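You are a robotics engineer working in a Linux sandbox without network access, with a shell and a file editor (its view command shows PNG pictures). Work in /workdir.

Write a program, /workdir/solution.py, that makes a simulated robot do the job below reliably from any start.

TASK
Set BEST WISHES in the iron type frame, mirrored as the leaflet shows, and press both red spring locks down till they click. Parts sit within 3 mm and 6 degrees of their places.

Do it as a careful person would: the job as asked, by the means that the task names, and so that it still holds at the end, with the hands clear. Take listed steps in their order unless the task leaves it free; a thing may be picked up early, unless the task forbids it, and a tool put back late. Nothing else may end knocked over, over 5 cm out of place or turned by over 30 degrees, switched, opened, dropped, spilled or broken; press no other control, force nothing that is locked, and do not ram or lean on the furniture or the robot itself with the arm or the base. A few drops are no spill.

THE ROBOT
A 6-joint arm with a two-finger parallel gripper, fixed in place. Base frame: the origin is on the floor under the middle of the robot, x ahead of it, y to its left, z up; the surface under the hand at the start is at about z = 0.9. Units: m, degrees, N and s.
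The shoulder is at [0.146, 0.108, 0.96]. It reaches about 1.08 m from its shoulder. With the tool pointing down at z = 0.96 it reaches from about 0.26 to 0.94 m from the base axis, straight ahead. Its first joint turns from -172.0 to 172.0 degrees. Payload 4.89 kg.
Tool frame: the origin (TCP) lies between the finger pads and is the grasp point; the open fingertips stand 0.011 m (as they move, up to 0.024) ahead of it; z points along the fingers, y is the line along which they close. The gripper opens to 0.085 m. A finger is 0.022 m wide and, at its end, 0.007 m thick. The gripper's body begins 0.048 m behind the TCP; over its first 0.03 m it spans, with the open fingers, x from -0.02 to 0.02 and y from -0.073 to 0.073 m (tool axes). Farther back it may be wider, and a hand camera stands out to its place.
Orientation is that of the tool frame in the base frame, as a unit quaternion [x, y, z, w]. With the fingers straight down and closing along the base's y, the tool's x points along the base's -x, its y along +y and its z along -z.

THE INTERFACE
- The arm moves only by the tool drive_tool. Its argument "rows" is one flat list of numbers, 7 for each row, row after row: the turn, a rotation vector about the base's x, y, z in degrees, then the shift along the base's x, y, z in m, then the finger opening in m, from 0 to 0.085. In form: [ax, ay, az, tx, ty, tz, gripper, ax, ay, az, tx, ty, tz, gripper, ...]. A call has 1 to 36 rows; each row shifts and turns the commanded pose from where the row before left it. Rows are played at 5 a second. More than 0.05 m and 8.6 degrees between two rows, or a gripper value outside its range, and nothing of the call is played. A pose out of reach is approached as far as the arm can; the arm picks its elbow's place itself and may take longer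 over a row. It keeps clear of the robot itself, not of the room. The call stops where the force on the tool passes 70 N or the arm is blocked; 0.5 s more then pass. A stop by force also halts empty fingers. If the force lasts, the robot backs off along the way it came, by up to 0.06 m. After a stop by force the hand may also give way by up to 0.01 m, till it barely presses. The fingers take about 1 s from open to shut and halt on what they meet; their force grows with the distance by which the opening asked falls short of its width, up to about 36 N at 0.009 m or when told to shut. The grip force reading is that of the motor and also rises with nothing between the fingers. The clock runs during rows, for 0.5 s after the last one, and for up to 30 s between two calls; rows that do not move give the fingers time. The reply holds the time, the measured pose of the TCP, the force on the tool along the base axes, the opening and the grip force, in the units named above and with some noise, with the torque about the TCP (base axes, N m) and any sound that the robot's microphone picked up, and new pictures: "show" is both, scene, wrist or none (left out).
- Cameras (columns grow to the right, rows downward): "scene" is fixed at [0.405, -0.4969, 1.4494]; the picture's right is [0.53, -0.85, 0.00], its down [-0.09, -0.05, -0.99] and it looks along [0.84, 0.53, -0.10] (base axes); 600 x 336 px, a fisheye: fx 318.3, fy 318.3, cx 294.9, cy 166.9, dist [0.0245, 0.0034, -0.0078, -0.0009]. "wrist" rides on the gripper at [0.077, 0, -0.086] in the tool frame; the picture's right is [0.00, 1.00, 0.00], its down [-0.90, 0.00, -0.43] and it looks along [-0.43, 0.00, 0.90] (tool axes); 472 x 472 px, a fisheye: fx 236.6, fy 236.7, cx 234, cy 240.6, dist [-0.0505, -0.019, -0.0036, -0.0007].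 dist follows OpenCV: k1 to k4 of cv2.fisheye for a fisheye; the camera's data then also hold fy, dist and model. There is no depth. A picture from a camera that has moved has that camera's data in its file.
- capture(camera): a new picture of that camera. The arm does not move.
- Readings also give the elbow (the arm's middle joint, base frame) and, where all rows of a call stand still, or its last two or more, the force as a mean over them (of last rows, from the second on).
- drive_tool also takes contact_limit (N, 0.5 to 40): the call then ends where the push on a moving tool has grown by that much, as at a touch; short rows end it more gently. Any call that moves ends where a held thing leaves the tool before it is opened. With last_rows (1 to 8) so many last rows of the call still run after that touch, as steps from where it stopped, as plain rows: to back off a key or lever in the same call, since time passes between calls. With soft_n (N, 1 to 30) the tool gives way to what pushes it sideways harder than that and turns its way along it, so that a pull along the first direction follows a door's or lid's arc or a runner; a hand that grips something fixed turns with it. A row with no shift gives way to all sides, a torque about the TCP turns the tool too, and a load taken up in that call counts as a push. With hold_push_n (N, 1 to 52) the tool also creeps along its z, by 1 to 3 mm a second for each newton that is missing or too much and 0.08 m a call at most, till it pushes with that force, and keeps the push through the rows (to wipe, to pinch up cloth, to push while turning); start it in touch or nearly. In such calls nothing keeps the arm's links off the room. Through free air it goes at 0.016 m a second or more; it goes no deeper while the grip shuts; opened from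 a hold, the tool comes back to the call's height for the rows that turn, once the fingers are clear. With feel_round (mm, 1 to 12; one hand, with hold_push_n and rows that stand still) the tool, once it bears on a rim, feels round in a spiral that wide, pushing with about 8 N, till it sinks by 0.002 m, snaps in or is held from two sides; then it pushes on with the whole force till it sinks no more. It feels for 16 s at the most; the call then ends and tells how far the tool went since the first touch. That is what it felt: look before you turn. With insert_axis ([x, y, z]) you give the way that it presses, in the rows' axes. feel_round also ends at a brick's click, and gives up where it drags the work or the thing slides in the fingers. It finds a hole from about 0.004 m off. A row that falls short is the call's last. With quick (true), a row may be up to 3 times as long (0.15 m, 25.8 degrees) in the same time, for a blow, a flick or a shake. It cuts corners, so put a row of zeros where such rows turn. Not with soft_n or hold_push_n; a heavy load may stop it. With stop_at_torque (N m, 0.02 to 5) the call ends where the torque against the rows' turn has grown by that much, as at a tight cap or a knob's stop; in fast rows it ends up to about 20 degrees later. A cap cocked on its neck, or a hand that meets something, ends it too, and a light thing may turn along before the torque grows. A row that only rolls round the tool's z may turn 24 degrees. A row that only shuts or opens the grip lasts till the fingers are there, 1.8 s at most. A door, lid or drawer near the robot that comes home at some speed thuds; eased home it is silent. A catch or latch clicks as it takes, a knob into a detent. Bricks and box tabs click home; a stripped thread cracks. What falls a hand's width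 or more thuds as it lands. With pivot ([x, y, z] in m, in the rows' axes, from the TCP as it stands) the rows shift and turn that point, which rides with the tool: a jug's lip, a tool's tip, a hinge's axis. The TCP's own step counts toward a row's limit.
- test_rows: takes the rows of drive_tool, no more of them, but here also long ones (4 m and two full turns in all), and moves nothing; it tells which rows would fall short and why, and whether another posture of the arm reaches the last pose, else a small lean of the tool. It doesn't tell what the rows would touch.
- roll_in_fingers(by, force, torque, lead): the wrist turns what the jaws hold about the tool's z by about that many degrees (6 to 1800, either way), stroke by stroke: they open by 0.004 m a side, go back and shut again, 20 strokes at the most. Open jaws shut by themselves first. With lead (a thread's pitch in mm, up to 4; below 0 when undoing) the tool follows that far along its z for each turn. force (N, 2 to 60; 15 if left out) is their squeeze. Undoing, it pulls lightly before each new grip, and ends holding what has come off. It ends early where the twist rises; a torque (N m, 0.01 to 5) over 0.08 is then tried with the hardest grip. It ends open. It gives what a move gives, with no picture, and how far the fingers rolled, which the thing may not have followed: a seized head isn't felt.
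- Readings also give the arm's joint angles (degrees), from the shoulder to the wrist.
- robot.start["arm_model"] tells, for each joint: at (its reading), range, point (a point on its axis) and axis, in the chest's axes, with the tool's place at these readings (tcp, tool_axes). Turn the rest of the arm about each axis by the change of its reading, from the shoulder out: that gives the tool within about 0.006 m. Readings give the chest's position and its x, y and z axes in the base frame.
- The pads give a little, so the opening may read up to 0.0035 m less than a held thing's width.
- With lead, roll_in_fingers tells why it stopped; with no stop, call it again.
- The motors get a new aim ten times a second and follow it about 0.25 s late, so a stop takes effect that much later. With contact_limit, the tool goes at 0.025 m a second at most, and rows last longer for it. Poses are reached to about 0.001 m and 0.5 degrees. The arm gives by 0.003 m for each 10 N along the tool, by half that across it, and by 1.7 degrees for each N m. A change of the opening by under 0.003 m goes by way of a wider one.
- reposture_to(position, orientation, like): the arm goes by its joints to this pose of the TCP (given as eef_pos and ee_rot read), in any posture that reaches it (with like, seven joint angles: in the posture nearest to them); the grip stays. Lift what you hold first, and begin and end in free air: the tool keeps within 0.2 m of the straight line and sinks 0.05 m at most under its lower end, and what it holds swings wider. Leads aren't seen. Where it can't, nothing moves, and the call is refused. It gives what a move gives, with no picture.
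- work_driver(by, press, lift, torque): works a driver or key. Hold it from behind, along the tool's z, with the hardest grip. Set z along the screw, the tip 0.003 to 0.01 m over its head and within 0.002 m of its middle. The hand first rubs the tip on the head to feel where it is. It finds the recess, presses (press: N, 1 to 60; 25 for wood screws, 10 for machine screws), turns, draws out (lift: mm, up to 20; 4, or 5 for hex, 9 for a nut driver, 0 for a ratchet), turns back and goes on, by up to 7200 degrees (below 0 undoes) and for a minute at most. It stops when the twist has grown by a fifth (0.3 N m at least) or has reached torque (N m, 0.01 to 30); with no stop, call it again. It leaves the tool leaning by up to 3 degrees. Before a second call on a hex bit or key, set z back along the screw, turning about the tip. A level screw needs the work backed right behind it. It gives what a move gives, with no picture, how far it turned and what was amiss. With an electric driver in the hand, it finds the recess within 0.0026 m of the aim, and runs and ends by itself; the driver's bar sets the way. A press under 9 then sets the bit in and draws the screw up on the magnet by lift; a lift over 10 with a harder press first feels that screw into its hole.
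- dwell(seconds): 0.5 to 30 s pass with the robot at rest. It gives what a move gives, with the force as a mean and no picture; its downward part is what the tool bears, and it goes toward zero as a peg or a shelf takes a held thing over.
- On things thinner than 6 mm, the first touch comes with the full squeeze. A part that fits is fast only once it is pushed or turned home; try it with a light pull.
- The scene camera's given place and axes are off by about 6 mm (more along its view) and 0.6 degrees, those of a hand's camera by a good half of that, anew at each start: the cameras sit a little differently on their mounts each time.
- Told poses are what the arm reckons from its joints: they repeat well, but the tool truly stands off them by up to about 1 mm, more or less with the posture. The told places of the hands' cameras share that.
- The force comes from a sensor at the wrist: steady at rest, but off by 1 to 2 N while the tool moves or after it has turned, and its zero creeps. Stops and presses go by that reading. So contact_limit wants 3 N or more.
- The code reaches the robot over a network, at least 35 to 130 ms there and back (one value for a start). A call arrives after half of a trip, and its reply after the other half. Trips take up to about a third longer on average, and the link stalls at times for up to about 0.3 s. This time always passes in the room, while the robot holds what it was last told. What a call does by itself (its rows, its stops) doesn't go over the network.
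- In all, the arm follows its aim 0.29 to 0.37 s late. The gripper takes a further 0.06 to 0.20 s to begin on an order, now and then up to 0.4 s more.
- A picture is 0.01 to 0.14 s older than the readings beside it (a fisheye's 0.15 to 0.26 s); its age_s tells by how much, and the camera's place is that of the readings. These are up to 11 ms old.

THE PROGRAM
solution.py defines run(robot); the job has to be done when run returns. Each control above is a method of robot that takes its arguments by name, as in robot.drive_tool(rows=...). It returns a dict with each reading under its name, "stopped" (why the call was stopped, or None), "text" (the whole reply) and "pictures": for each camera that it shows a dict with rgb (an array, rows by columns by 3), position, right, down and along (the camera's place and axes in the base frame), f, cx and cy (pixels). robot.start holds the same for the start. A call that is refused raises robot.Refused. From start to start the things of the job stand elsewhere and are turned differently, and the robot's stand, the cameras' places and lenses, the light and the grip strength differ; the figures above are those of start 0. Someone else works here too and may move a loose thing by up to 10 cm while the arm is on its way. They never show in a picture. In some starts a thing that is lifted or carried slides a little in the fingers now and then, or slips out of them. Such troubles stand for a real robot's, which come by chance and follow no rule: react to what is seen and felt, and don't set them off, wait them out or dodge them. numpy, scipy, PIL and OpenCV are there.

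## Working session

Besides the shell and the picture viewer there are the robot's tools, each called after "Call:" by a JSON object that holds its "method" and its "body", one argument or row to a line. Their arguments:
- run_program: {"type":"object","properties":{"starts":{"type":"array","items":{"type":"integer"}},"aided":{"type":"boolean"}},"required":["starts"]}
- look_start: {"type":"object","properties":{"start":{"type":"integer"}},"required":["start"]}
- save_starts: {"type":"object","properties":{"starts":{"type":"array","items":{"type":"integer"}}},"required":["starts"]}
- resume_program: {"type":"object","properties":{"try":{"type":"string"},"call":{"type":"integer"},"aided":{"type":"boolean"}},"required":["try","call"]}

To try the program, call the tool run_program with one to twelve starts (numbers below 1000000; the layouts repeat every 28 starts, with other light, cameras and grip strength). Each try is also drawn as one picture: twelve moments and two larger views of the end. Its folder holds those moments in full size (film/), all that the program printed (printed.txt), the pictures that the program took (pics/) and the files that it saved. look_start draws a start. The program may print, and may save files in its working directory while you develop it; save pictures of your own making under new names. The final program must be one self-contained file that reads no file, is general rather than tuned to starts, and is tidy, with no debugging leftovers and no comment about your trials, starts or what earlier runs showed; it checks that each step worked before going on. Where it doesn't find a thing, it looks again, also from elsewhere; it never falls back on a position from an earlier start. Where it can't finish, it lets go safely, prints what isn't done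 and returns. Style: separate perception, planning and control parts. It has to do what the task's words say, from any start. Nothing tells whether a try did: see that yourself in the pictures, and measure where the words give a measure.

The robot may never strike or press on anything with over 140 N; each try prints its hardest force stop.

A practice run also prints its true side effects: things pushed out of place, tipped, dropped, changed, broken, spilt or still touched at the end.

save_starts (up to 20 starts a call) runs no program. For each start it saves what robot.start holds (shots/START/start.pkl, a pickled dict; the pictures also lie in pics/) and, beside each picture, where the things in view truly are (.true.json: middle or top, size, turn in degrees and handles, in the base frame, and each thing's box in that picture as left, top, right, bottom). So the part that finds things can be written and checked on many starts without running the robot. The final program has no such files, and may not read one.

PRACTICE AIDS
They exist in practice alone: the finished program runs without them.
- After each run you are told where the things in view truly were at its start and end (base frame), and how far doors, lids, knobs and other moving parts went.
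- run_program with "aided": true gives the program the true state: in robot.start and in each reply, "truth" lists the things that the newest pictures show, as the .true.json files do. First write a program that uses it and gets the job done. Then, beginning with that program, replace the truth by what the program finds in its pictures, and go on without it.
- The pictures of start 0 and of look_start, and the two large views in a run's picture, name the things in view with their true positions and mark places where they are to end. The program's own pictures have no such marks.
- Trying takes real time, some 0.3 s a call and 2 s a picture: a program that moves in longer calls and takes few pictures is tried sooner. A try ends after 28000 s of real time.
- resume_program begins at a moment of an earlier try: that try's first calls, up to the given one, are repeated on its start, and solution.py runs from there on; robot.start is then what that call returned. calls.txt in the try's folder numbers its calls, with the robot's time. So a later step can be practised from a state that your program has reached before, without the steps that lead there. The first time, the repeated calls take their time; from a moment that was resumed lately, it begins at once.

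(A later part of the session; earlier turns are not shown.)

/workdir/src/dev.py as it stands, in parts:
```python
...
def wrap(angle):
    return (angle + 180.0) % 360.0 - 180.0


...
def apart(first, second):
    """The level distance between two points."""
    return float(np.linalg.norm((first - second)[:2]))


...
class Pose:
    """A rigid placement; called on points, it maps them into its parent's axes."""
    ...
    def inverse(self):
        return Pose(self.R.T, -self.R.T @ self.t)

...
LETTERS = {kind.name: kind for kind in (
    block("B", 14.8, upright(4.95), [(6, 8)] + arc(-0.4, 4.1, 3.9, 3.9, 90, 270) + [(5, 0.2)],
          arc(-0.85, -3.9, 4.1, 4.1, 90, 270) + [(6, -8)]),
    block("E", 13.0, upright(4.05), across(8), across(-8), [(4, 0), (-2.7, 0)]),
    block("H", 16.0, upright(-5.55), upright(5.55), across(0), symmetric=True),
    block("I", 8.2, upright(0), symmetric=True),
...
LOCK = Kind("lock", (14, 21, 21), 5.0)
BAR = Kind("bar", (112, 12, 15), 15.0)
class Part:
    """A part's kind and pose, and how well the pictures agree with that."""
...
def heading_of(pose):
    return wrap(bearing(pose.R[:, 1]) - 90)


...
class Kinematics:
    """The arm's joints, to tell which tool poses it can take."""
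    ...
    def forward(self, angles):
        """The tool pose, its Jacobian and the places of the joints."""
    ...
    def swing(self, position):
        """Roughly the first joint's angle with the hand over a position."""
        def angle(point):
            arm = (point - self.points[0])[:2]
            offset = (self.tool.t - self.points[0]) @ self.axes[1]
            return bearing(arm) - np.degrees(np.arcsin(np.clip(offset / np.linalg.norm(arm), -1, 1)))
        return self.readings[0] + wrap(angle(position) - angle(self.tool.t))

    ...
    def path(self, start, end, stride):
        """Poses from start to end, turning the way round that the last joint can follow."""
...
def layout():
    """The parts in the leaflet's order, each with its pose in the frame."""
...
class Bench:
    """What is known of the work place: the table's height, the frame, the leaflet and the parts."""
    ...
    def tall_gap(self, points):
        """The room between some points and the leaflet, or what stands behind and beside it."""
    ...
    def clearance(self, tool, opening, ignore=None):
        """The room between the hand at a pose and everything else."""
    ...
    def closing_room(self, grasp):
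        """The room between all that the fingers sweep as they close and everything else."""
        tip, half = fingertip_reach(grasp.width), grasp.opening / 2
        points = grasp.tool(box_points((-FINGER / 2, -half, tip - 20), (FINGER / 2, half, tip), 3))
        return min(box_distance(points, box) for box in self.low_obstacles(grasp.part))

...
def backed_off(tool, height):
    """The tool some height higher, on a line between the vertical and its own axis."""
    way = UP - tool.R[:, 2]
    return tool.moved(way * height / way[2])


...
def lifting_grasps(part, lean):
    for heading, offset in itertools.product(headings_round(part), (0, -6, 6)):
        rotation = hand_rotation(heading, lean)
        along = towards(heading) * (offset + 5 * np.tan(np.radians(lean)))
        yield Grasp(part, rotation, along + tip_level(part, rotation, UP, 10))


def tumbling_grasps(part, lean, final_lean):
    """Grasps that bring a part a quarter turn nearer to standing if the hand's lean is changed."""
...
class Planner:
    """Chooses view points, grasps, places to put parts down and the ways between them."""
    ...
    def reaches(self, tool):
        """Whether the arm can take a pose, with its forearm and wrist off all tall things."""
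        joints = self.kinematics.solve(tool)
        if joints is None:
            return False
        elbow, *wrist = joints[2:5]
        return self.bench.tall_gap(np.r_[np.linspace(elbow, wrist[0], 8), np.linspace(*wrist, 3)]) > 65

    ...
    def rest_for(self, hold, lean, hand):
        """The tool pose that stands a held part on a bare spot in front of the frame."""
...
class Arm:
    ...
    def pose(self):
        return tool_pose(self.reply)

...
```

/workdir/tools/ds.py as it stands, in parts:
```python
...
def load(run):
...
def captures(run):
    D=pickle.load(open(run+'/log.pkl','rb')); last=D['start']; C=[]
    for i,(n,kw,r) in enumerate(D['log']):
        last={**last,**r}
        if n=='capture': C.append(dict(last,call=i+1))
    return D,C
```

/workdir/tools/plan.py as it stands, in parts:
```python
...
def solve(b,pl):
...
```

```bash
cd /workdir; cat src/g_arm.py src/h_job.py
```

```text
# ----------------------------------------------------------------------------
# Control
# ----------------------------------------------------------------------------

class Slip(Exception):
    """The held part has left the fingers."""


class Bump(Exception):
    """The robot stopped in what should have been free air."""


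class Failure(Exception):
    """The job cannot be taken any further."""


class Arm:
    """Moves of the tool in the base frame, and what the robot tells of them."""

    def __init__(self, robot):
        self.robot, self.reply = robot, robot.start
        self.kinematics = Kinematics(robot.start)
        self.opening = 85.0
        self.mount = View(robot.start).mount
        self.load = None        # the held part, in the tool's axes
        self.clicks = 0

    @property
    def pose(self):
        return tool_pose(self.reply)

    @property
    def width(self):
        return 1000 * self.reply["grip_width"]

    def play(self, steps, **options):
        """Play (turn, shift) steps; tells whether the robot stopped on the way."""
        rows = [[*spin, *np.divide(shift, 1000), self.opening / 1000] for spin, shift in steps]
        for first in range(0, len(rows), 36):
            self.reply = self.robot.drive_tool(rows=np.ravel(rows[first:first + 36]).tolist(), **options)
            self.clicks += any(word in str(self.reply.get("heard")) for word in ("snap", "click"))
            if self.load and self.width < 2 * self.load.reach((0, 1, 0)) - 4:
                raise Slip
            if self.reply["stopped"]:
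                return True
        return False

    def follow(self, poses, stride, rest=0, **options):
        track = [self.pose]
        for pose in poses:
            if np.linalg.norm(pose.t - track[-1].t) > 0.05 or np.trace(pose.R.T @ track[-1].R) < 2.99999:
                track += self.kinematics.path(track[-1], pose, stride)
        steps = [(turn_vector(b.R @ a.R.T), b.t - a.t) for a, b in itertools.pairwise(track)]
        return self.play(steps + [STILL] * rest, **options)

    def move(self, *poses, rest=0):
        if self.follow(poses, 40, rest):
            self.play([STILL])
            raise Bump(self.reply["stopped"])

    def shift(self, shift, rest=0):
        self.move(self.pose.moved(shift), rest=rest)

    def feel(self, goal, force, stride=2.0):
        """Move gently to a pose; tells whether the tool met something."""
        return self.follow([goal], stride, contact_limit=force)

    def steer(self, goal, across):
        """Settle at a pose, most exactly along one direction."""
        for _ in range(5):
            error = goal.t - self.pose.t
            if (abs(error @ across) < 0.38 and np.linalg.norm(error[:2]) < 1.0
                    and abs(wrap(goal.yaw - self.pose.yaw)) < 0.6):
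                return
            self.move(goal, rest=1)

    def grip(self, opening):
        self.opening = min(opening, 85.0)
        self.play([STILL])

    def release(self, opening):
        self.load = None
        self.grip(opening)

    def look(self):
        self.reply = {**self.reply, **self.robot.capture(camera="wrist")}
        return View(self.reply, self.mount)


class Scout:
    """Takes the camera round and keeps the bench up to date."""

    OVERVIEWS = ((520, -150, -30), (520, 100, 10), (450, -380, -60), (680, -100, -30),
                 (400, -50, -20), (600, 250, 20), (620, -350, -45))
    CALIBRATION = ((-70, 0, 210, 0), (-30, 70, 190, 0), (30, -60, 200, 90), (-60, -70, 170, 90),
                   (70, 20, 190, 180), (10, 75, 180, 270), (-60, -60, 170, 20))

    def __init__(self, arm, bench, planner):
        self.arm, self.bench, self.planner = arm, bench, planner

    def travel(self, goal, rest=0):
        arm = self.arm
        arm.move(*self.planner.route(arm.pose, goal, max(arm.opening, arm.width), arm.load), rest=rest)

    def view_from(self, tool):
        self.travel(tool, rest=2)
        return self.arm.look()

    def views_of(self, target, offsets, heading):
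        """Views of a point with the camera offset from it: ahead, to the left and up."""
        tools = [self.planner.lookout(target, target + turn(UP * heading) @ offset, heading) for offset in offsets]
        return [self.view_from(tool) for tool in tools if tool]

    def find_frame(self):
        """Look about till the frame is in sight, and make sure of it from straight above."""
        bench, empty = self.bench, not self.bench.seated
        overviews = [Pose(hand_rotation(heading), (x, y, bench.table + 320)) for x, y, heading in self.OVERVIEWS]
        if bench.frame:
            overviews.insert(0, camera_at(bench.frame((-40, 0, 240)), bench.frame.yaw))
        views = (self.view_from(tool) for tool in overviews)
        for view in itertools.chain([] if bench.frame else [self.arm.look()], views):
            guess, score = search_frame(view, bench.table, empty)
            above = camera_at(guess((-50, 0, 220)), guess.yaw)
            if score > 0.78 and self.planner.reaches(above):
                view = self.view_from(above)
                guess, score = search_frame(view, bench.table, empty)
                frame = score > 0.75 and fit_frame(view, guess, (12, 6, 3, 2))
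                if frame:
                    bench.frame = Pose.level((*frame.t[:2], bench.table), frame.yaw)
                    return
        raise Failure("the frame is nowhere in sight")

    def sight_frame(self, view):
        """Refresh the frame's pose from a view over it; tells whether it was still there."""
        frame = fit_frame(view, self.bench.frame)
        if frame is None or apart(frame.t, self.bench.frame.t) > 4:
            self.find_frame()
            return False
        self.bench.frame = Pose.level((*frame.t[:2], self.bench.table), frame.yaw)
        return True

    def gauge_table(self):
        """Touch the floor of the frame's pocket with the fingertips."""
        arm, bench = self.arm, self.bench
        floor = Pose(hand_rotation(bench.frame.yaw), bench.frame((0, 0, PLATE[2] + fingertip_reach(0))))
        arm.opening = 0
        self.travel(floor.moved(UP * 25), rest=2)
        if arm.feel(floor.moved(-UP * 7), 4) and arm.pose.t[2] < floor.t[2] + 7:
            bench.table += arm.pose.t[2] - floor.t[2]
            bench.frame.t[2] = bench.table
        arm.shift(UP * 40)
        arm.opening = 85

    def calibrate(self):
        """Find how the camera sits on the hand; gives the views taken for it."""
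        bench = self.bench
        for _ in range(3):
            self.find_frame()
            bench.origin = bench.frame
            bench.leaflet = bench.origin * Pose.level((0, 155, 0))
            self.gauge_table()
            tools = [camera_at(bench.frame(place), bench.frame.yaw + heading) for *place, heading in self.CALIBRATION]
            views = [self.view_from(tool) for tool in tools if self.planner.reaches(tool)]
            if all(fit_frame(view, bench.frame, (12, 4, 2)) for view in (views[0], views[-1])):
                mount, frame, residual = calibrate(views, bench.frame)
                if residual < 0.35:
                    self.arm.mount, bench.frame, bench.origin = mount, frame, frame
                    return views
        raise Failure("the views of the frame do not agree")

    def survey(self, spots):
        """Look down on spots of the work area."""
        origin = self.bench.origin
        return [view for x, y in spots for view in self.views_of(origin((x, y, 0)), [(-45, 0, 200)], origin.yaw + 90)]

    def seek_lying(self, views, kind, rests, centre, reach):
        bench = self.bench
        floors = FLOORS if apart(centre, bench.frame.t) < 120 and reach < 200 else FLOORS[:2]
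        if kind.lettered:
            bench.note_lying(find_lying_blocks(views, kind, rests, bench.table + np.array(floors), centre, reach))

    def take_stock(self, slots, views):
        """Survey the work area; where a kind is short of standing blocks, look for lying ones."""
        bench = self.bench
        views = views + self.survey(zigzag((-240, -70, 110, 290), (-165, -65, 35, 125)))
        bench.leaflet = find_leaflet(views, bench.origin)
        views += self.survey(((-310, 200), (-280, 240), (290, 240), (350, 200)))
        bench.note(find_parts(views, bench.table))
        for kind, needed in collections.Counter(slot.kind for slot in slots).items():
            for _ in range(needed - sum(part.score > SURE for part in bench.stock(kind))):
                self.seek_lying(views, kind, [ON_SIDE], bench.origin.t, 480)

    def search_round(self, kind, centre):
        """Look for a part that has left its place."""
        bench, known = self.bench, len(self.bench.stock(kind))
        self.arm.opening = 85
        centre = np.r_[centre[:2], bench.table]
        views = self.views_of(centre, ((-110, -70, 190), (-110, 70, 190), (10, 70, 190), (10, -70, 190)),
                              heading_of(self.arm.pose))
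        bench.note(find_parts(views, bench.table, centre, 170))
        if len(bench.stock(kind)) <= known:
            self.seek_lying(views, kind, [ON_SIDE, ON_END, ON_FACE], centre, 170)

    def search_all(self, kind, thoroughness):
        """Look everywhere for a kind of part, from other places each time."""
        self.arm.opening = 85
        shift = (0, 45, -35)[thoroughness % 3]
        views = self.survey(zigzag(np.arange(-300, 400, 135) + shift, np.arange(-190, 240, 105) + shift / 2))
        self.bench.ruled_out.clear()
        self.bench.note(find_parts(views, self.bench.table))
        if not self.bench.stock(kind):
            self.seek_lying(views, kind, [ON_SIDE, ON_END, ON_FACE], self.bench.origin.t, 480)

    def examine(self, part, heading):
        """Look closely at a part and its neighbours; gives what is found in its place."""
        bench = self.bench
        self.arm.opening = 60
        views = self.views_of(part.centre, ((-35, 30, 175), (-77, 0, 145)), heading)
        bench.forget(part)
        bench.note(find_parts(views, bench.table, part.centre, 60))
        if part.tumbles and all(apart(p.centre, part.centre) > 11 for p in bench.loose):
            self.examine_lying(part, views)
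        return next((p for p in bench.loose if apart(p.centre, part.centre) < 11), None)

    def examine_lying(self, block, views):
        """Look at a lying block from all four sides, to make sure of it and to see its letter."""
        self.arm.opening = 85
        swing = self.arm.kinematics.swing(block.centre)
        for heading in sorted(headings_round(block), key=lambda h: wrap(h - swing)):
            views = views + self.views_of(block.centre, [(-125, 0, 130)], heading)
        foot = block.centre[2] - block.reach(UP)
        found = find_lying_blocks(views, block.kind, [ON_SIDE, ON_END, ON_FACE], [foot], block.centre, 40)
        if found and apart(found[0].centre, block.centre) < 12:
            self.bench.note([read_lying_block(views, found[0])])
        else:
            self.bench.ruled_out.append(block.centre)


class Compositor:
    """Does the job: fetches each part, seats it in the frame and presses the locks."""

    HOVER = 27.0        # a part's height over its seat where it clears all else in the frame
    NUDGES = ((0, 0), (0, 0.6), (0, -0.6), (-0.6, 0), (0, 1.2), (0, -1.2))

    def __init__(self, robot):
        self.arm, self.bench = Arm(robot), Bench()
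        self.planner = Planner(self.arm.kinematics, self.bench)
        self.scout = Scout(self.arm, self.bench, self.planner)
        self.slots = layout()
        self.kinds = {slot.kind for slot in self.slots}
        self.locked = []
        self.searches = collections.Counter()

    def work(self):
        self.scout.take_stock(self.slots, self.scout.calibrate())
        self.fill(self.slots[:-2])
        self.proof()
        self.fill(self.slots)
        for slot in self.slots[-2:]:
            self.press(slot)
        self.proof()

    def fill(self, slots):
        """Keep working on the first empty slot till a part sits in each."""
        tries = collections.Counter()
        while slot := next((s for s in slots if s not in self.bench.seated), None):
            tries[slot] += 1
            if tries[slot] > 12:
                raise Failure(f"the {slot.kind.name} would not go into its place")
            try:
                self.advance(slot)
            except (Slip, Bump):
                self.recover()

    def advance(self, slot):
        strays = self.bench.strays()
        stock = self.bench.stock(slot.kind) or [p for p in self.bench.loose if p.tumbles and p.kind in self.kinds]
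        if strays:
            self.fetch(strays[:1], slot if strays == strays[:1] and strays[0] in stock else None)
        elif stock:
            self.fetch(sorted(stock, key=lambda p: (p.score < SURE, p.tumbles, -p.score)), slot)
        elif self.searches[slot.kind] < 3:
            self.scout.search_all(slot.kind, self.searches[slot.kind])
            self.searches[slot.kind] += 1
        else:
            raise Failure(f"no {slot.kind.name} is to be found")

    def fetch(self, parts, slot):
        """Take one of some parts a step further: into the slot, or to where it is easy to grip."""
        arm, planner = self.arm, self.planner
        grasp, _ = planner.transfer(parts, slot, arm.pose)
        believed = grasp.part if grasp else parts[0]
        part = self.scout.examine(believed, heading_of(grasp.tool if grasp else arm.pose))
        if part is None:
            self.scout.search_round(believed.kind, believed.centre)
        elif (part.kind is believed.kind or part.tumbles and part.kind in self.kinds) and np.linalg.norm(part.centre - believed.centre) < 5:
            grasp, rest = planner.transfer([part], slot, arm.pose)
            if grasp is None:
                raise Failure(f"the {part.kind.name} cannot be gripped where it is")
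            if not self.pick(grasp):
                return
            if rest:
                self.put_down(rest)
            else:
                self.seat(slot)

    def pick(self, grasp):
        arm = self.arm
        arm.opening = grasp.opening
        self.scout.travel(backed_off(grasp.tool, 16), rest=1)
        if arm.feel(grasp.tool, 6, stride=4):
            if arm.pose.t[2] > grasp.tool.t[2] + 2.5:
                self.planner.obstructed.append(grasp.tool)
                arm.move(backed_off(arm.pose, 30))
                return False
            arm.shift(UP)
        arm.grip(0)
        if abs(arm.width - grasp.width) > 2.8:
            arm.grip(grasp.opening)
            arm.move(backed_off(arm.pose, 30))
            return False
        arm.load = grasp.part.within(arm.pose.inverse())
        arm.load = part_at(grasp.part.kind, grasp.hold.pose.R, arm.load.centre * [1, 0, 1], grasp.part.score)
        self.bench.forget(grasp.part)
        arm.move(backed_off(arm.pose, 25))
        return True

    def put_down(self, tool):
        arm = self.arm
        self.scout.travel(tool.moved(UP * 12), rest=1)
        if arm.feel(tool.moved(-UP * 3), 3.5):
            arm.shift(UP * 0.5)
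        self.bench.note([arm.load.within(tool)])
        arm.release(arm.width + 10)
        arm.move(backed_off(arm.pose, 30))

    def put_aside(self):
        """Stand the held part down in front of the frame, the way that it is held."""
        arm = self.arm
        lean = np.degrees(np.arcsin(arm.pose.R[:, 2] @ towards(heading_of(arm.pose))))
        rest = self.planner.rest_for(arm.load, lean, arm.pose)
        if rest is None:
            raise Failure("there is no room to put a part down")
        self.put_down(rest)

    def over(self, slot, shift):
        """The tool pose that has the held part at its seat, shifted along the frame's axes."""
        return self.bench.frame * slot.pose.moved(shift) * self.arm.load.pose.inverse()

    def height_over(self, slot):
        return self.arm.pose.t[2] - self.over(slot, (0, 0, 0)).t[2]

    def seat(self, slot):
        arm, bench = self.arm, self.bench
        for _ in range(3):
            hover = self.over(slot, (0, 0, self.HOVER + 3))
            hover.t[:2] = (bench.frame.t - 25 * hover.R[:, 0])[:2]
            if self.scout.sight_frame(self.scout.view_from(hover)):
                break
        clicks = arm.clicks
        if not self.lower_into(slot):
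            self.put_aside()
            return
        if slot.kind.lettered:
            self.pack(slot)
        arm.feel(arm.pose.moved(-UP * (self.height_over(slot) + 1)), 4)
        arm.release(slot.kind.size[1] + 4)
        arm.shift(UP * 40, rest=2)
        bench.seated.append(slot)
        if arm.clicks > clicks and slot.kind is LOCK:
            self.locked.append(slot)
        if not self.sits(slot, [arm.look()]):
            self.proof()

    def lower_into(self, slot):
        """Feel the held part into the pocket, to just over its floor; a letter off its neighbour."""
        arm = self.arm
        gap, lip = 4.0 * slot.kind.lettered, 12 if slot.kind is BAR else 17
        for dx, dy in self.NUDGES:
            arm.move(self.over(slot, (gap + dx, dy, self.HOVER)), rest=1)
            if not arm.feel(self.over(slot, (gap + dx, dy, lip)), 6, stride=4):
                arm.steer(self.over(slot, (gap + dx, dy, lip)), self.bench.frame.R[:, 1])
                if arm.feel(arm.pose.moved(-UP * (self.height_over(slot) - 2.5)), 6) and self.height_over(slot) < 6:
                    arm.shift(UP * 2)
                    return True
                if self.height_over(slot) < 6:
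                    return True
            elif slot.kind is LOCK:
                self.close_up(slot)
            else:
                gap = min(gap + 4, 12) * slot.kind.lettered
            arm.shift(UP * (self.HOVER - self.height_over(slot)))
        return False

    def pack(self, slot):
        """Push the held letter to the left, against the letters before it."""
        arm, left = self.arm, -self.bench.frame.R[:, 0]
        for force in (3.5, 6):
            short = (self.over(slot, (0, 0, 0)).t - arm.pose.t) @ left
            if short > 1.0:
                arm.feel(arm.pose.moved(left * (short + 1.5)), force, stride=1)

    def close_up(self, slot):
        """Push a row together with the held lock, just over the rim, to make room for that."""
        arm = self.arm
        arm.move(self.over(slot, (7, 0, self.HOVER)))
        if not arm.feel(self.over(slot, (7, 0, 12.5)), 6):
            arm.feel(self.over(slot, (-1.5, 0, 12.5)), 3.5, stride=1)
            arm.shift(self.bench.frame.R[:, 0] * 2)

    def sits(self, slot, views):
        """Whether views show the right part in a slot; a letter may still have to be closed up."""
        due = slot.within(self.bench.frame)
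        seen = fit_part(views, fit_part(views, due, SLIDING, blur=1), SLIDING)
        x, y, _ = (seen.centre - due.centre) @ self.bench.frame.R
        return (seen.score > READ and -3 < x < (3 if self.locked else 5) and abs(y) < 3
                and abs(wrap(seen.pose.yaw - due.pose.yaw)) < 6)

    def proof(self):
        """Look the work over. A part that is amiss counts as loose again, with all after it in its row."""
        bench = self.bench
        self.arm.opening = 85
        views = []
        while not (views and self.scout.sight_frame(views[-1])):
            views = self.scout.views_of(bench.frame((0, 0, 36)), ((-40, -45, 135), (-40, 45, 135)), bench.frame.yaw + 90)
        amiss = [slot for slot in bench.seated if not self.sits(slot, views)]
        bench.seated = [slot for slot in bench.seated if not any(
            a.pose.t[1] == slot.pose.t[1] and a.pose.t[0] <= slot.pose.t[0] for a in amiss)]
        if amiss and not self.locked:
            self.scout.search_round(amiss[0].kind, bench.frame(amiss[0].centre))

    def recover(self):
        """Go on after a slip or a bump."""
        arm = self.arm
        try:
            arm.shift(UP * 15)
            if arm.load:
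                self.put_aside()
        except Slip:
            kind, place = arm.load.kind, arm.pose.t
            arm.release(60)
            self.scout.search_round(kind, place)

    def press(self, slot):
        """Push a lock down with the shut fingertips, harder each time, till it clicks."""
        arm, bench = self.arm, self.bench
        arm.opening = 0
        while not self.scout.sight_frame(self.scout.view_from(camera_at(bench.frame((-50, 0, 175)), bench.frame.yaw))):
            pass
        home = Pose(hand_rotation(bench.frame.yaw), bench.frame(slot.pose.t + [6, 0, fingertip_reach(0)]))
        for force in (12, 25, 40):
            self.scout.travel(home.moved(UP * 14), rest=1)
            clicks = arm.clicks
            arm.feel(home.moved(-UP * force / 2), force, stride=1.5)
            arm.move(home.moved(UP * 14))
            if arm.clicks > clicks and slot not in self.locked:
                self.locked.append(slot)
            if slot in self.locked:
                return

    def proof(self):
        """Look the finished work over from above."""
        self.arm.opening = 85
        frame = self.bench.frame
        views = self.scout.views_of(frame((0, 0, 36)), ((-60, -35, 130), (-60, 35, 130)), frame.yaw + 90)
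        self.scout.sight_frame(views[-1])
        self.bench.seated = [slot for slot in self.bench.seated if self.sits(slot, views)]

    def let_go(self):
        """End with nothing in the hand, and the hand clear of the work."""
        arm = self.arm
        for step in (lambda: arm.load and self.put_aside(), lambda: arm.release(max(arm.opening, arm.width + 6)),
                     lambda: arm.shift(UP * max(0, self.bench.table + 130 - arm.pose.t[2]))):
            try:
                step()
            except (Slip, Bump, Failure) as trouble:
                print("While letting go:", repr(trouble))

    def report(self):
        undone = [f"set {slot.kind.name}" for slot in self.slots if slot not in self.bench.seated]
        undone += ["click a lock"] * (2 - len(self.locked))
        print("Not done: " + ", ".join(undone) if undone else "The type is set and both locks have clicked.")


def run(robot):
    compositor = Compositor(robot)
    try:
        compositor.work()
    except (Failure, Bump, Slip, robot.Refused) as trouble:
        print("Stopped:", repr(trouble))
    compositor.let_go()
    compositor.report()
```

```bash
cd /workdir; cat src/z_log.py tools/plan.py tools/ed.py tools/ds.py tools/calls.py tools/both.sh; cat tools/pics.py tools/crops.py
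```

```text
import pickle as _pickle, traceback as _tb, time as _time
np.set_printoptions(suppress=True, precision=1, linewidth=200)
class _Logger:
    def __init__(s, robot): s._r = robot; s.start = robot.start; s.Refused = robot.Refused; s.log = []; s.notes = []; s.lines = []; s.job = None
    def __getattr__(s, name):
        def call(**kw):
            r = getattr(s._r, name)(**kw); s.log.append((name, kw, r))
            if r.get('heard') or (r.get('stopped') and 'contact_limit' not in kw): _say('   !', r.get('heard'), r.get('stopped'))
            if name == 'capture' and s.job: s.notes.append((len(s.log), _state(s.job)))
            return r
        return call
_LOG = None
def _state(j):
    P = lambda p: p and (p.R, p.t)
    Q = lambda q: q and (q.kind.name, q.pose.R, q.pose.t, q.score)
    b = j.bench
    return dict(mount=j.arm.mount, load=Q(j.arm.load), table=b.table, frame=P(b.frame), origin=P(b.origin), leaflet=P(b.leaflet), loose=[Q(q) for q in b.loose], seated=[j.slots.index(q) for q in b.seated])
def _say(*a):
    t = next((r['time'] for _, _, r in _LOG.log[::-1] if r.get('time')), 0)
    _LOG.lines.append('c%d t%.0f ' % (len(_LOG.log), t or 0) + ' '.join(str(x) for x in a))
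def _fmt(x):
    o = _LOG.job.bench.origin or Pose()
    if isinstance(x, Part):
        c = x.centre if x in _LOG.job.slots else o.inverse()(x.centre)
        return '%s%s%s %.2f' % (x.kind.name, '~' * x.tumbles, c, x.score)
    if isinstance(x, Grasp): return 'G(%s h%.0f l%.0f w%.0f)' % (_fmt(x.part), wrap(heading_of(x.tool) - o.yaw), np.degrees(np.arcsin(x.tool.R[:, 2] @ towards(heading_of(x.tool)))), x.width)
    if isinstance(x, Pose): return str(o.inverse()(x.t))
    if isinstance(x, Kind): return x.name
    if isinstance(x, (bool, np.bool_)) or x is None: return str(x)
    if isinstance(x, (float, np.floating)): return '%.1f' % x
    return '.'
def _trace(cls, name, extra=None):
    f = getattr(cls, name)
    def g(self, *a, **k):
        t0 = _time.process_time()
        try: r = f(self, *a, **k)
        except Exception as e:
            _say(name, *map(_fmt, a), 'RAISED', repr(e)); raise
        dt = _time.process_time() - t0
        _say(name, *map(_fmt, a), '->', _fmt(r), extra(self, *a) if extra else '', 'cpu%.0f' % dt if dt > 3 else ''); return r
    setattr(cls, name, g)
def _seen(s, slot, views):
    due = slot.within(s.bench.frame); q = fit_part(views, fit_part(views, due, SLIDING, blur=1), SLIDING)
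    return '%.2f %s %.1f' % (q.score, (s.bench.frame.R.T @ (q.centre - due.centre))[:2], wrap(q.pose.yaw - due.pose.yaw))
_stock = lambda s, *a: ' '.join(_fmt(p) for p in s.bench.loose if p.kind is a[0] or p.tumbles or p.score < SURE) + ' | ' + ''.join(sorted(p.kind.name[0] for p in s.bench.loose))
for _n in ('find_frame', 'examine'): _trace(Scout, _n)
_trace(Scout, 'calibrate', lambda s: '%s table %.1f' % (s.arm.mount, s.bench.table))
for _n in ('take_stock', 'search_round', 'search_all'): _trace(Scout, _n, _stock)
_trace(Compositor, 'pick', lambda s, g: 'w%.1f' % s.arm.width)
for _n in ('put_down', 'recover', 'press', 'close_up', 'proof'): _trace(Compositor, _n)
_trace(Compositor, 'lower_into', lambda s, slot: 'h%.1f' % s.height_over(slot))
_trace(Compositor, 'sits', _seen)
_trace(Compositor, 'pack', lambda s, slot: (s.arm.pose.t - s.over(slot, (0, 0, 0)).t) @ s.bench.frame.R)
_init = Compositor.__init__
def _new(self, robot): _init(self, robot); _LOG.job = self
Compositor.__init__ = _new
_run = run
def run(robot):
    global _LOG
    _LOG = _Logger(robot)
    try: _run(_LOG)
    except Exception: print(_tb.format_exc()[-700:])
    finally:
        _pickle.dump(dict(start=robot.start, log=_LOG.log, notes=_LOG.notes), open('log.pkl', 'wb'))
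        open('trace.txt', 'w').write('\n'.join(_LOG.lines) + '\n')
import sys,json; sys.path.insert(0,'tools')
from ds import *
np.set_printoptions(precision=0)
KINDS={**LETTERS,'lock':LOCK,'bar':BAR}
def layouts():
    if os.path.exists('tools/layouts.pkl'): return pickle.load(open('tools/layouts.pkl','rb'))
    L={}
    for run in RUNS+sorted(glob.glob('runs/01[4-9]*')+glob.glob('runs/0[2-9]*')):
        s=int(run.split('start')[1]); D,C=captures(run); T={}
        for r in C[:31]:
            for t in r.get('truth',[]): T.setdefault((t['name'],tuple(t['centre'])),t)
        T=list(T.values())
        if sum(bool(kname(t['name'])) for t in T)==17: L[s]=(T,{k:v for k,v in D['start'].items() if k!='pictures'})
    pickle.dump(L,open('tools/layouts.pkl','wb')); return L
def world(T,start,side=1):
    b=Bench(); f=[t for t in T if t['name']=='iron type frame'][0]; b.frame=b.origin=Pose.level(1000*np.array([*f['centre'][:2],0.9]),f['yaw'])
    l=[t for t in T if t['name']=='type setting leaflet'][0]; b.leaflet=Pose.level(1000*np.array([*l['centre'][:2],0.9]),l['yaw'])*Pose.level((0,-93,0))
    for t in T:
        if kname(t['name']): b.loose.append(part_at(KINDS[kname(t['name'])],turn(UP*t['yaw'])@turn((0,side*t['tilt'],0)),np.r_[1000*np.array(t['centre'][:2]),500*sum(t['foot_top_z'])],0.95))
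    return b,Planner(Kinematics(start),b)
lean=lambda tool: round(np.degrees(np.arcsin(tool.R[:,2]@towards(heading_of(tool)))))
def solve(b,pl):
    hand=Pose(hand_rotation(0),(520,-150,1100)); out=[]
    for slot in layout():
        for k in range(6):
            parts=sorted(b.stock(slot.kind),key=lambda p:p.tumbles); t0=time.time(); g,rest=pl.transfer(parts,slot,hand); dt=time.time()-t0
            if g is None: out.append('FAIL %s%s r%.0f y%.0f'%(slot.kind.name,b.origin.inverse()(parts[0].centre),np.linalg.norm(parts[0].centre[:2]),parts[0].pose.yaw)); b.forget(parts[0]); break
            b.forget(g.part); hand=g.tool
            if rest is None: b.seated.append(slot); break
            b.note([g.hold.within(rest)]); out.append('%s%s:%d>%d%s'%(slot.kind.name,'~'*g.part.tumbles,lean(g.tool),lean(rest),'(%.0fs)'%dt if dt>2 else ''))
        else: out.append('LOOP '+slot.kind.name)
    return out
if __name__=='__main__':
    for s,(T,start) in sorted(layouts().items())[int(sys.argv[1])::2]: print(s,*solve(*world(T,start)),flush=True)
def sub(path, a, b):
    path='/workdir/src/'+path; s=open(path).read(); assert s.count(a)==1,(path,a[:80],s.count(a)); open(path,'w').write(s.replace(a,b))
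def between(path, a, b, new):
    path='/workdir/src/'+path; s=open(path).read(); assert s.count(a)==1,(path,a,s.count(a)); i=s.index(a); j=s.index(b,i+1) if b else len(s); open(path,'w').write(s[:i]+new+s[j:])
import sys; sys.path.insert(0,'src')
from dev import *
import pickle,glob,os,time
np.set_printoptions(suppress=True,linewidth=200,precision=2,floatmode='fixed')
def kname(n):
    if 'diamond' in n: return '*'
    if n.startswith('letter'): return n[7].upper()
    return {'spring lock':'lock','spacing bar':'bar'}.get(n)
def load(run):
    D=pickle.load(open(run+'/log.pkl','rb')); L=D['log']
    tags={i-1:a[0] for i,a in D['notes']}
    reps=[];last=D['start'];T={}
    for i,(n,kw,r) in enumerate(L):
        last={**last,**r}
        if n=='capture': reps.append((tags.get(i),last))
    for r in [D['start']]+[r for _,r in reps]:
        for t in r.get('truth',[]):
            T[(t['name'],tuple(t['centre']))]=t
    m=View(D['start']).mount
    if not os.path.exists(run+'/cal.pkl'):
        V=[View(r,m) for t,r in reps if t=='calib']
        F,sc=search_frame(V[0],900.); F=fit_frame(V[0],F,(20,8,3)); F.t[2]=900
        m,F,_=calibrate(V,F); pickle.dump((m,F.t,F.yaw),open(run+'/cal.pkl','wb'))
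    m,Ft,Fy=pickle.load(open(run+'/cal.pkl','rb'))
    return [View(r,m) for t,r in reps if t in('calib','survey')],Pose.level(Ft,Fy),list(T.values())
RUNS=sorted(glob.glob('runs/00[78]_start*'),key=lambda s:int(s.split('start')[1]))
def captures(run):
    D=pickle.load(open(run+'/log.pkl','rb')); last=D['start']; C=[]
    for i,(n,kw,r) in enumerate(D['log']):
        last={**last,**r}
        if n=='capture': C.append(dict(last,call=i+1))
    return D,C
import sys; sys.path.insert(0,'tools')
from ds import *
D=pickle.load(open(sys.argv[1]+'/log.pkl','rb')); np.set_printoptions(precision=1)
for rng in sys.argv[2:]:
    a,b=map(int,rng.split(':'))
    st=[s for i,s in D['notes'] if i<=b][-1]; F=Pose(*st['frame'])
    for i in range(a,b+1):
        n,kw,r=D['log'][i-1]
        if n=='capture': print(i,'capture'); continue
        p=F.inverse()*tool_pose(r)
        print(i,len(kw.get('rows',[]))//7,'cl',kw.get('contact_limit'),p.t,'h%.1f'%heading_of(p),'F',F.R.T@r['contact_force'],'w%.1f'%(1000*r['grip_width']),(r['stopped'] or '')[:60],r.get('heard') or '')
    print()
#!/bin/bash
export OMP_NUM_THREADS=1; cd /workdir; python "$1" 0 "${@:2}" > /tmp/a.txt 2>&1 & python "$1" 1 "${@:2}" > /tmp/b.txt 2>&1; wait; cat /tmp/a.txt /tmp/b.txt
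import sys,pickle,cv2,numpy as np
# pics.py run i j k ... [crop=x0,y0,x1,y1] [z=zoom] [n=cols]: montage of captures (by capture number, negative from the end)
D=pickle.load(open(sys.argv[1]+'/log.pkl','rb')); C=[(i,r) for i,(n,k,r) in enumerate(D['log']) if r.get('pictures',{}).get('wrist')]
o=dict(a.split('=') for a in sys.argv[2:] if '=' in a); idx=[]
for a in sys.argv[2:]:
    if ':' in a: x,y=a.split(':'); idx+=list(range(len(C)))[int(x) if x else None:int(y) if y else None]
    elif '=' not in a: idx.append(int(a))
x0,y0,x1,y1=map(int,o.get('crop','0,0,472,472').split(',')); z=float(o.get('z',1)); n=int(o.get('n',4))
ims=[]
for i in idx:
    im=np.asarray(C[i][1]['pictures']['wrist']['rgb'])[y0:y1,x0:x1,::-1]; im=cv2.resize(im,None,fx=z,fy=z,interpolation=cv2.INTER_CUBIC)
    im=(255*(im/255.)**float(o.get('g',1))).astype(np.uint8)
    cv2.putText(im,'%d c%d'%(i%len(C),C[i][0]+1),(3,14),0,.5,(0,255,255),1); ims.append(im)
ims+=[ims[0]*0]*(-len(ims)%n)
cv2.imwrite('v/a.png',np.vstack([np.hstack(ims[i:i+n]) for i in range(0,len(ims),n)])); print(len(C))
import sys; sys.path.insert(0,'tools')
from ds import *
# crops.py run:c1,c2..:x,y,z (origin frame) ... : one row per argument
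rows=[]
for a in sys.argv[1:]:
    run,cs,p=a.split(':'); D,C=captures('runs/'+run); N=dict(D['notes']); C={r['call']:r for r in C}; ims=[]
    cs=[c for x in cs.split(',') for c in ([k for k in C if int(x.split('-')[0])<=k<=int(x.split('-')[-1])])]
    for c in cs:
        v=View(C[c],N[c]['mount']); P=Pose(*N[c]['origin'])(np.array(p.split(','),float)) if p!='tcp' else v.tool((0,0,20))
        u=v.project(P); im=cv2.resize(cv2.getRectSubPix(v.rgb,(90,90),tuple(map(float,u))),None,fx=2.2,fy=2.2,interpolation=cv2.INTER_CUBIC)
        im=np.ascontiguousarray(np.clip(im*200/np.percentile(im,97),0,255)[...,::-1].astype(np.uint8)); cv2.putText(im,'c%d'%c,(3,14),0,.5,(0,255,255),1); ims.append(im)
    rows.append(ims)
n=max(map(len,rows)); cv2.imwrite('v/a.png',np.vstack([np.hstack(r+[r[0]*0]*(n-len(r))) for r in rows]))
```

```bash
cd /workdir; cat runs/015_start1/trace.txt | cut -c1-220 | head -60; echo; cat runs/015_start4/trace.txt | cut -c1-200 | tail -12; echo; cat runs/015_start5/trace.txt | cut -c1-200 | tail -8
```

```text
c3 t6 find_frame -> None  
c20 t37 calibrate -> . [  -0.1  -34.9 -114.6   -0.2    0.3   -0. ] table 900.9 
c61 t98 take_stock . . -> None T~[ 269.7 -167.6    7.2] 0.29 | **BEEHILOSSSTWbll cpu45
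c65 t137 examine bar[-279.9  112.4    7.5] 0.96 -49.2 -> bar[-279.4  112.5    7.5] 0.96  
c69 t143 pick G(bar[-279.4  112.5    7.5] 0.96 h86 l0 w12) -> True w12.2 
c74 t151 lower_into bar[ 0.   0.  20.5] 0.00 -> True h2.6 
c78 t155 sits bar[ 0.   0.  20.5] 0.00 . -> True 0.90 [0.7 0.3] 0.1 
c82 t160 examine *[   0.1 -187.4   11.5] 0.91 -76.9 -> *[  -0.2 -187.4   11.5] 0.90  
c86 t167 pick G(*[  -0.2 -187.4   11.5] 0.90 h57 l0 w21) -> True w21.1 
c96 t181 lower_into *[-43.5  16.9  24.5] 0.00 -> True h2.6 
c97 t183 pack *[-43.5  16.9  24.5] 0.00 -> None [0.4 0.4 2.8] 
c101 t187 sits *[-43.5  16.9  24.5] 0.00 . -> True 0.94 [-0.1  0.4] -0.4 
c114 t212 examine T~[ 269.7 -167.6    7.2] 0.29 -105.0 -> T~[ 270.  -168.3    7.2] 0.94  
c118 t221 pick G(T~[ 270.  -168.3    7.2] 0.94 h-63 l0 w21) -> True w21.1 
c123 t229 put_down [   0.  -190.    27.7] -> None  
c136 t255 examine T~[  -0.4 -189.6    7.1] 0.94 -179.8 -> T~[   0.9 -189.5    7.1] 0.96  
c140 t263 pick G(T~[   0.9 -189.5    7.1] 0.96 h-45 l0 w21) -> True w21.1 
c145 t270 put_down [   0.  -190.    27.7] -> None  
c158 t295 examine T~[  -0.5 -189.5    6.7] 0.96 -179.8 -> T~[  -1.4 -190.     6.7] 0.96  cpu4
c162 t304 pick G(T~[  -1.4 -190.     6.7] 0.96 h-43 l0 w21) -> True w21.1 
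c167 t312 put_down [   0.  -190.    27.7] -> None  
c180 t337 examine T~[   0.2 -190.2    7.6] 0.96 -179.8 -> T~[   0.  -190.     7.6] 0.96  cpu3
c184 t346 pick G(T~[   0.  -190.     7.6] 0.96 h-43 l0 w21) -> True w21.1 
c189 t353 put_down [   0.  -190.    27.7] -> None  
c202 t378 examine T~[   0.1 -190.1    7.3] 0.96 -179.8 -> T~[  -0.  -189.9    7.3] 0.95  cpu3
c206 t387 pick G(T~[  -0.  -189.9    7.3] 0.95 h-43 l0 w21) -> True w21.1 
c211 t395 put_down [   0.  -190.    27.7] -> None  
c224 t420 examine T~[  -0.4 -189.6    7.5] 0.95 -179.8 -> T~[  -1.2 -188.7    7.5] 0.96  cpu3
c228 t429 pick G(T~[  -1.2 -188.7    7.5] 0.96 h-43 l0 w21) -> True w21.1 
c233 t436 put_down [   0.  -190.    27.7] -> None  
c246 t461 examine T~[   0.1 -190.1    7.1] 0.96 -179.8 -> T~[  -0.  -189.9    7.1] 0.96  cpu3
c250 t470 pick G(T~[  -0.  -189.9    7.1] 0.96 h-43 l0 w21) -> True w20.8 
c255 t477 put_down [   0.  -190.    27.7] -> None  
c268 t502 examine T~[   0.  -190.     6.7] 0.96 -179.8 -> T~[   0.6 -190.5    6.7] 0.96  
c272 t511 pick G(T~[   0.6 -190.5    6.7] 0.96 h-43 l0 w21) -> True w20.8 
c277 t519 put_down [   0.  -190.    27.7] -> None  
c290 t544 examine T~[  -0.1 -189.9    6.6] 0.96 -179.8 -> T~[  -1.  -190.4    6.6] 0.95  cpu4
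c294 t553 pick G(T~[  -1.  -190.4    6.6] 0.95 h-43 l0 w21) -> True w21.1 
c299 t560 put_down [   0.  -190.    27.7] -> None  
c312 t586 examine T~[  -0.1 -189.9    7.5] 0.95 -179.8 -> T~[  -0.2 -189.7    7.5] 0.97  cpu3
c316 t594 pick G(T~[  -0.2 -189.7    7.5] 0.97 h-43 l0 w21) -> True w20.8 
c321 t601 put_down [   0.  -190.    27.7] -> None  
c334 t627 examine T~[  -0.2 -189.8    7.1] 0.97 -179.8 -> T~[  -0.3 -189.6    7.1] 0.96  cpu4
c338 t636 pick G(T~[  -0.3 -189.6    7.1] 0.96 h-43 l0 w21) -> True w20.8 
c343 t643 put_down [   0.  -190.    27.7] -> None  
c356 t668 examine T~[   0.3 -190.3    6.7] 0.96 -179.8 -> T~[  -0.6 -189.4    6.7] 0.95  cpu4
c360 t678 pick G(T~[  -0.6 -189.4    6.7] 0.95 h-43 l0 w21) -> True w21.1 
c365 t685 put_down [   0.  -190.    27.7] -> None  

c199 t350 sits *[27.8 16.9 24.5] 0.00 . -> True 0.85 [0.5 0.1] -1.1 
c203 t355 examine S[   0.5 -173.7   11.5] 0.84 -125.4 -> S[   1.  -174.    11.5] 0.97  
c207 t360 pick G(S[   1.  -174.    11.5] 0.97 h9 l0 w21) -> True w20.7 
c212 t372 lower_into S[-44.  -16.9  24.5] 0.00 -> True h2.0 
c213 t374 pack S[-44.  -16.9  24.5] 0.00 -> None [ 0.1 -0.2  2.7] 
c217 t379 sits S[-44.  -16.9  24.5] 0.00 . -> True 0.92 [-0.2  0.2] 1.6 
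c221 t383 examine E[211.8  57.6  15.5] 0.90 -17.8 -> E[211.7  57.5  15.5] 0.96  
c225 t389 pick G(E[211.7  57.5  15.5] 0.96 h117 l0 w21) -> True w20.7 
c230 t397 lower_into E[-30.6 -16.9  24.5] 0.00 -> True h2.6 
c231 t399 pack E[-30.6 -16.9  24.5] 0.00 -> None [-0.1 -0.   2.8] 
c235 t404 sits E[-30.6 -16.9  24.5] 0.00 . -> True 0.93 [ 0.1 -0. ] -0.1 
c239 t412 examine H[-234.8  164.2   11.5] 0.90 45.1 -> H[-235.   164.1   11.5] 0.95  

c149 t272 pack E[-1.1 16.9 24.5] 0.00 -> None [-0.7 -0.5  2.1] 
c153 t276 sits E[-1.1 16.9 24.5] 0.00 . -> True 0.92 [-0.  -0.6] -0.1 
c157 t280 examine B[-107.9 -176.    11.5] 0.94 107.5 -> B[-108.2 -176.2   11.5] 0.94  
c161 t287 pick G(B[-108.2 -176.2   11.5] 0.94 h-117 l0 w21) -> True w21.2 
c166 t299 lower_into B[12.8 16.9 24.5] 0.00 -> True h2.4 
c167 t301 pack B[12.8 16.9 24.5] 0.00 -> None [-0.7  0.8  2.6] 
c171 t306 sits B[12.8 16.9 24.5] 0.00 . -> True 0.89 [0.4 0.5] -0.5 
c176 t320 examine *[-256.6  227.1   11.5] 0.89 -134.8 -> *[-256.6  226.7   11.5] 0.94  
```

```bash
cd /workdir; cat > tools/st.py <<'E'
import sys; sys.path.insert(0,'tools')
from ds import *
KINDS={**LETTERS,'lock':LOCK,'bar':BAR}
def state(run,call=None):
    D=pickle.load(open(run+'/log.pkl','rb')); st=[s for i,s in D['notes'] if call is None or i<=call][-1]
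    b=Bench(); b.table=st['table']; b.frame=Pose(*st['frame']); b.origin=Pose(*st['origin']); b.leaflet=Pose(*st['leaflet'])
    b.loose=[Part(KINDS[n],Pose(R,t),s) for n,R,t,s in st['loose']]; S=layout(); b.seated=[S[i] for i in st['seated']]
    return D,b,Planner(Kinematics(D['start']),b),S,st
E
cat > /tmp/d1.py <<'E'
import sys; sys.path.insert(0,'tools')
from st import *
D,b,pl,S,st=state('runs/015_start1',160)
for c in (145,150,155,158,170):
    D,b,pl,S,st=state('runs/015_start1',c)
    for p in b.loose:
        if p.tumbles:
            print(c,p.kind.name,p.score,p.pose.R.round(2).tolist(),b.origin.inverse()(p.centre))
            for leans in pl.TUMBLES:
                for g in tumbling_grasps(p,*leans):
                    print(leans,heading_of(g.tool),[b.clearance(backed_off(g.tool,h),g.opening,p) for h in (0,8,30)],[pl.reaches(backed_off(g.tool,h)) for h in (0,45)],b.closing_room(g), pl.rest_for(g.hold,leans[1],g.tool) is not None)
    print()
E
OMP_NUM_THREADS=1 python /tmp/d1.py
```

```text
150 T 0.9637532631813791 [[0.0, 0.0, -1.0], [0.0, -1.0, -0.0], [-1.0, -0.0, -0.0]] [  -0.49 -189.51    6.73]
(-50, 40) -179.84556647038124 [6.391863563102721, 7.646303548909657, 25.681712488265592] [False, False] 32.10520190059641 True
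(40, -50) 0.1544335296187569 [np.float64(7.047153366320572), 12.891778788833959, 28.398273305905338] [False, False] 32.01767993461511 True
(-55, 35) -179.84556647038124 [2.419224806881857, 5.176081567092832, 24.000891925523753] [False, False] 31.880890102176117 True
(35, -55) 0.1544335296187569 [np.float64(7.096808973414568), np.float64(15.096808973414568), 28.517480149511186] [False, False] 32.17905331274775 True



170 T 0.9635315326596743 [[0.0, 0.0, -1.0], [0.0, -1.0, -0.0], [-1.0, 0.0, -0.0]] [   0.16 -190.16    7.65]
(-50, 40) -179.84556647038124 [6.418585852848626, 8.078908824291085, 25.78292075867663] [False, False] 31.25845129759203 True
(40, -50) 0.1544335296187569 [np.float64(7.962153366320649), 13.457024092318925, 28.43767786174011] [False, False] 31.17366731221204 True
(-55, 35) -179.84556647038124 [3.3342248068819345, 5.353224932992253, 24.163542120365353] [False, False] 31.041209648163317 True
(35, -55) 0.1544335296187569 [np.float64(8.011808973414645), np.float64(16.011808973414645), 29.16256245761626] [False, False] 31.33001261289356 True
```

```bash
cd /workdir; cat > /tmp/d2.py <<'E'
import sys; sys.path.insert(0,'tools')
from st import *
np.set_printoptions(precision=0)
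def angles(K,pose):
    a=K.readings.copy(); a[0]=K.swing(pose.t); a[5]=wrap(a[0]-heading_of(pose))
    for _ in range(40):
        tool,J,joints=K.forward(a); e=np.r_[(pose.t-tool.t)/1000,cv2.Rodrigues(pose.R@tool.R.T)[0].ravel()]
        if abs(e).max()<3e-4: return a,joints
        s=np.linalg.solve(J.T@J+1e-5*np.eye(6),J.T@e); a+=np.degrees(s)*min(1,.35/abs(s).max())
    return None,None
for run,k in (('runs/015_start4','H'),('runs/015_start5','*')):
    D,b,pl,S,st=state(run); p=[q for q in b.loose if q.kind.name==k][0]
    print(run,p.centre,p.pose.yaw,'leaflet',b.origin.inverse()(b.leaflet.t),b.leaflet.yaw-b.origin.yaw,'robot',b.origin.inverse()((0,0,900)),pl.kinematics.points[0],'yaw',b.origin.yaw)
    print([ (q.kind.name,b.origin.inverse()(q.centre)) for q in b.loose if apart(q.centre,p.centre)<120])
    for lean in pl.LEANS:
        for g in list(lifting_grasps(p,lean))[::3]:
            a,j=angles(pl.kinematics,g.tool); a2,_=angles(pl.kinematics,backed_off(g.tool,45))
            if a is None: continue
            e,*w=j[2:5]
            print(lean,round(heading_of(g.tool)),np.array([b.clearance(backed_off(g.tool,h),g.opening,p) for h in (0,8,30)]),a,a2 is not None and a2[2].round(),'gap',round(b.tall_gap(np.r_[np.linspace(e,w[0],8),np.linspace(*w,3)])),round(b.closing_room(g)))
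E
OMP_NUM_THREADS=1 python /tmp/d2.py; python - <<'E'
import pickle
D=pickle.load(open('/workdir/runs/015_start4/log.pkl','rb')); print(D['start']['arm_model'])
E
```

```text
runs/015_start4 [1000.  -59.  912.] 89.18579196094193 leaflet [  8. 160.   0.] 0.0 robot [ 429. -586.   -0.] [ 60.   0. 960.] yaw -134.90954741338933
[('H', array([-235.,  164.,   12.])), ('W', array([-288.,  147.,   12.]))]
-15 179 [-12. -10.  -3.] [-13.  62.  30. 107.  87. 169.] 27.0 gap 168 27
15 -1 [-12. -10.  -3.] [-13.  62.  30. 107.  87. -11.] 27.0 gap 168 27
-30 179 [-11.  -9.   1.] [-14.  53.  55. 137.  84. 169.] 55.0 gap 176 27
28 -1 [-11. -10.   1.] [-13.  54.  52. 134.  84. -11.] 53.0 gap 176 27
-42 179 [-11.  -8.   1.] [-14.  52.  66. 158.  81. 170.] 68.0 gap 171 27
40 -1 [-11.  -8.   1.] [-14.  52.  64. 155.  81. -10.] 66.0 gap 173 27
-52 179 [-11.  -9.   0.] [-15.  53.  71. 175.  79. 171.] 75.0 gap 159 27
runs/015_start5 [1024. -195.  912.] 135.1433348971843 leaflet [-10. 164.   0.] -1.9999999999999716 robot [ 329. -635.   -0.] [ 60.  -0. 960.] yaw -134.97921461369842
[('*', array([-257.,  227.,   12.]))]
-30 135 [-20. -20. -11.] [ -16.   66.   29.  122.  104. -154.] 29.0 gap 168 162
28 -45 [-20. -20. -12.] [-16.  67.  26. 118. 103.  26.] 25.0 gap 167 162
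-42 -135 [-75. -71. -61.] [-29.  71.  21. 105.  50. 111.] 20.0 gap 83 163
-42 135 [-20. -20.  -4.] [ -14.   63.   43.  143.  110. -156.] 46.0 gap 170 162
40 45 [-67. -65. -58.] [-29.  72.  19. 103.  52. -69.] 17.0 gap 86 163
40 -45 [-20. -20.  -4.] [-14.  63.  41. 140. 109.  24.] 44.0 gap 171 162
-52 -135 [-81. -81. -72.] [-31.  69.  31. 117.  40. 112.] 32.0 gap 65 164
-52 135 [-21. -17.  -4.] [ -13.   63.   49.  159.  115. -159.] 53.0 gap 162 162
{'at': [-49.2, 0.08, 0.0, 85.74, 85.82, 90.01, -49.15], 'range': [[-170.0, 170.0], [-95.0, 112.0], [0.0, 0.0], [2.0, 164.0], [-66.0, 273.0], [-170.0, 170.0], [-175.0, 175.0]], 'point': [[0.06, 0.0, 0.0], [0.1645, 0.0902, 0.0], [0.1645, 0.0902, 0.0], [0.0657, 0.0041, 0.425], [0.3211, -0.2919, 0.4535], [0.4173, -0.2089, 0.4535], [0.4826, -0.2846, 0.3535]], 'axis': [[0.0, 0.0, 1.0], [0.757, 0.6534, 0.0], [0.0, 0.0, 0.0], [0.757, 0.6534, 0.0], [-0.757, -0.6534, 0.0], [-0.6534, 0.757, 0.0002], [-0.0003, 0.0, -1.0]], 'slides': [False, False, False, False, False, False, False], 'tcp': [0.4826, -0.2846, 0.2115], 'tool_axes': [[-1.0, 0.001, 0.0003], [0.001, 1.0, 0.0], [-0.0003, 0.0, -1.0]]}
```

```bash
cd /workdir; python - <<'E'
import sys; sys.path.insert(0,'tools')
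from ds import *
for run in ('runs/015_start5','runs/015_start4'):
    D,C=captures(run); T={}
    for r in C:
        for t in r.get('truth',[]): T.setdefault(t['name'],t)
    print(T['type setting leaflet'],T['iron type frame']); print(list(T)); print([c['call'] for c in C][22:])
E
python tools/pics.py runs/015_start5 24 25 26 -1 z=1 n=4
```

```text
{'name': 'type setting leaflet', 'centre': [0.871, -0.391, 1.033], 'size': [0.42, 0.193, 0.265], 'yaw': -137.0, 'tilt': 0, 'foot_top_z': [0.9, 1.165]} {'name': 'iron type frame', 'centre': [0.682, -0.216, 0.911], 'size': [0.18, 0.13, 0.023], 'yaw': -135.0, 'tilt': 0, 'foot_top_z': [0.9, 0.923]}
['spacing bar', 'letter t block', 'letter s block', 'letter e block', 'letter b block', 'diamond block', 'letter h block', 'letter i block', 'letter w block', 'spring lock', 'letter o block', 'iron type frame', 'type tray', 'letter l block', 'type setting leaflet', 'purple swatch card', 'orange swatch card']
[48, 50, 52, 54, 56, 59, 62, 64, 66, 68, 74, 81, 83, 85, 91, 99, 101, 103, 109, 117, 119, 121, 127, 135, 137, 139, 145, 153, 155, 157, 163, 171, 174, 176]
{'name': 'type setting leaflet', 'centre': [0.893, -0.293, 1.033], 'size': [0.42, 0.193, 0.265], 'yaw': -135.0, 'tilt': 0, 'foot_top_z': [0.9, 1.165]} {'name': 'iron type frame', 'centre': [0.718, -0.109, 0.911], 'size': [0.18, 0.13, 0.023], 'yaw': -135.0, 'tilt': 0, 'foot_top_z': [0.9, 0.923]}
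['spacing bar', 'diamond block', 'letter t block', 'letter s block', 'letter e block', 'letter b block', 'letter h block', 'letter i block', 'letter w block', 'spring lock', 'letter o block', 'type tray', 'iron type frame', 'type setting leaflet', 'letter l block', 'orange swatch card', 'purple swatch card', 'card rest', 'front cover', 'green swatch card']
[48, 50, 52, 54, 56, 59, 62, 64, 66, 68, 74, 83, 85, 87, 93, 101, 103, 105, 111, 121, 123, 125, 131, 142, 144, 146, 152, 160, 162, 164, 170, 180, 182, 184, 191, 199, 201, 203, 209, 217, 219, 221, 227, 235, 237, 239]
56
```

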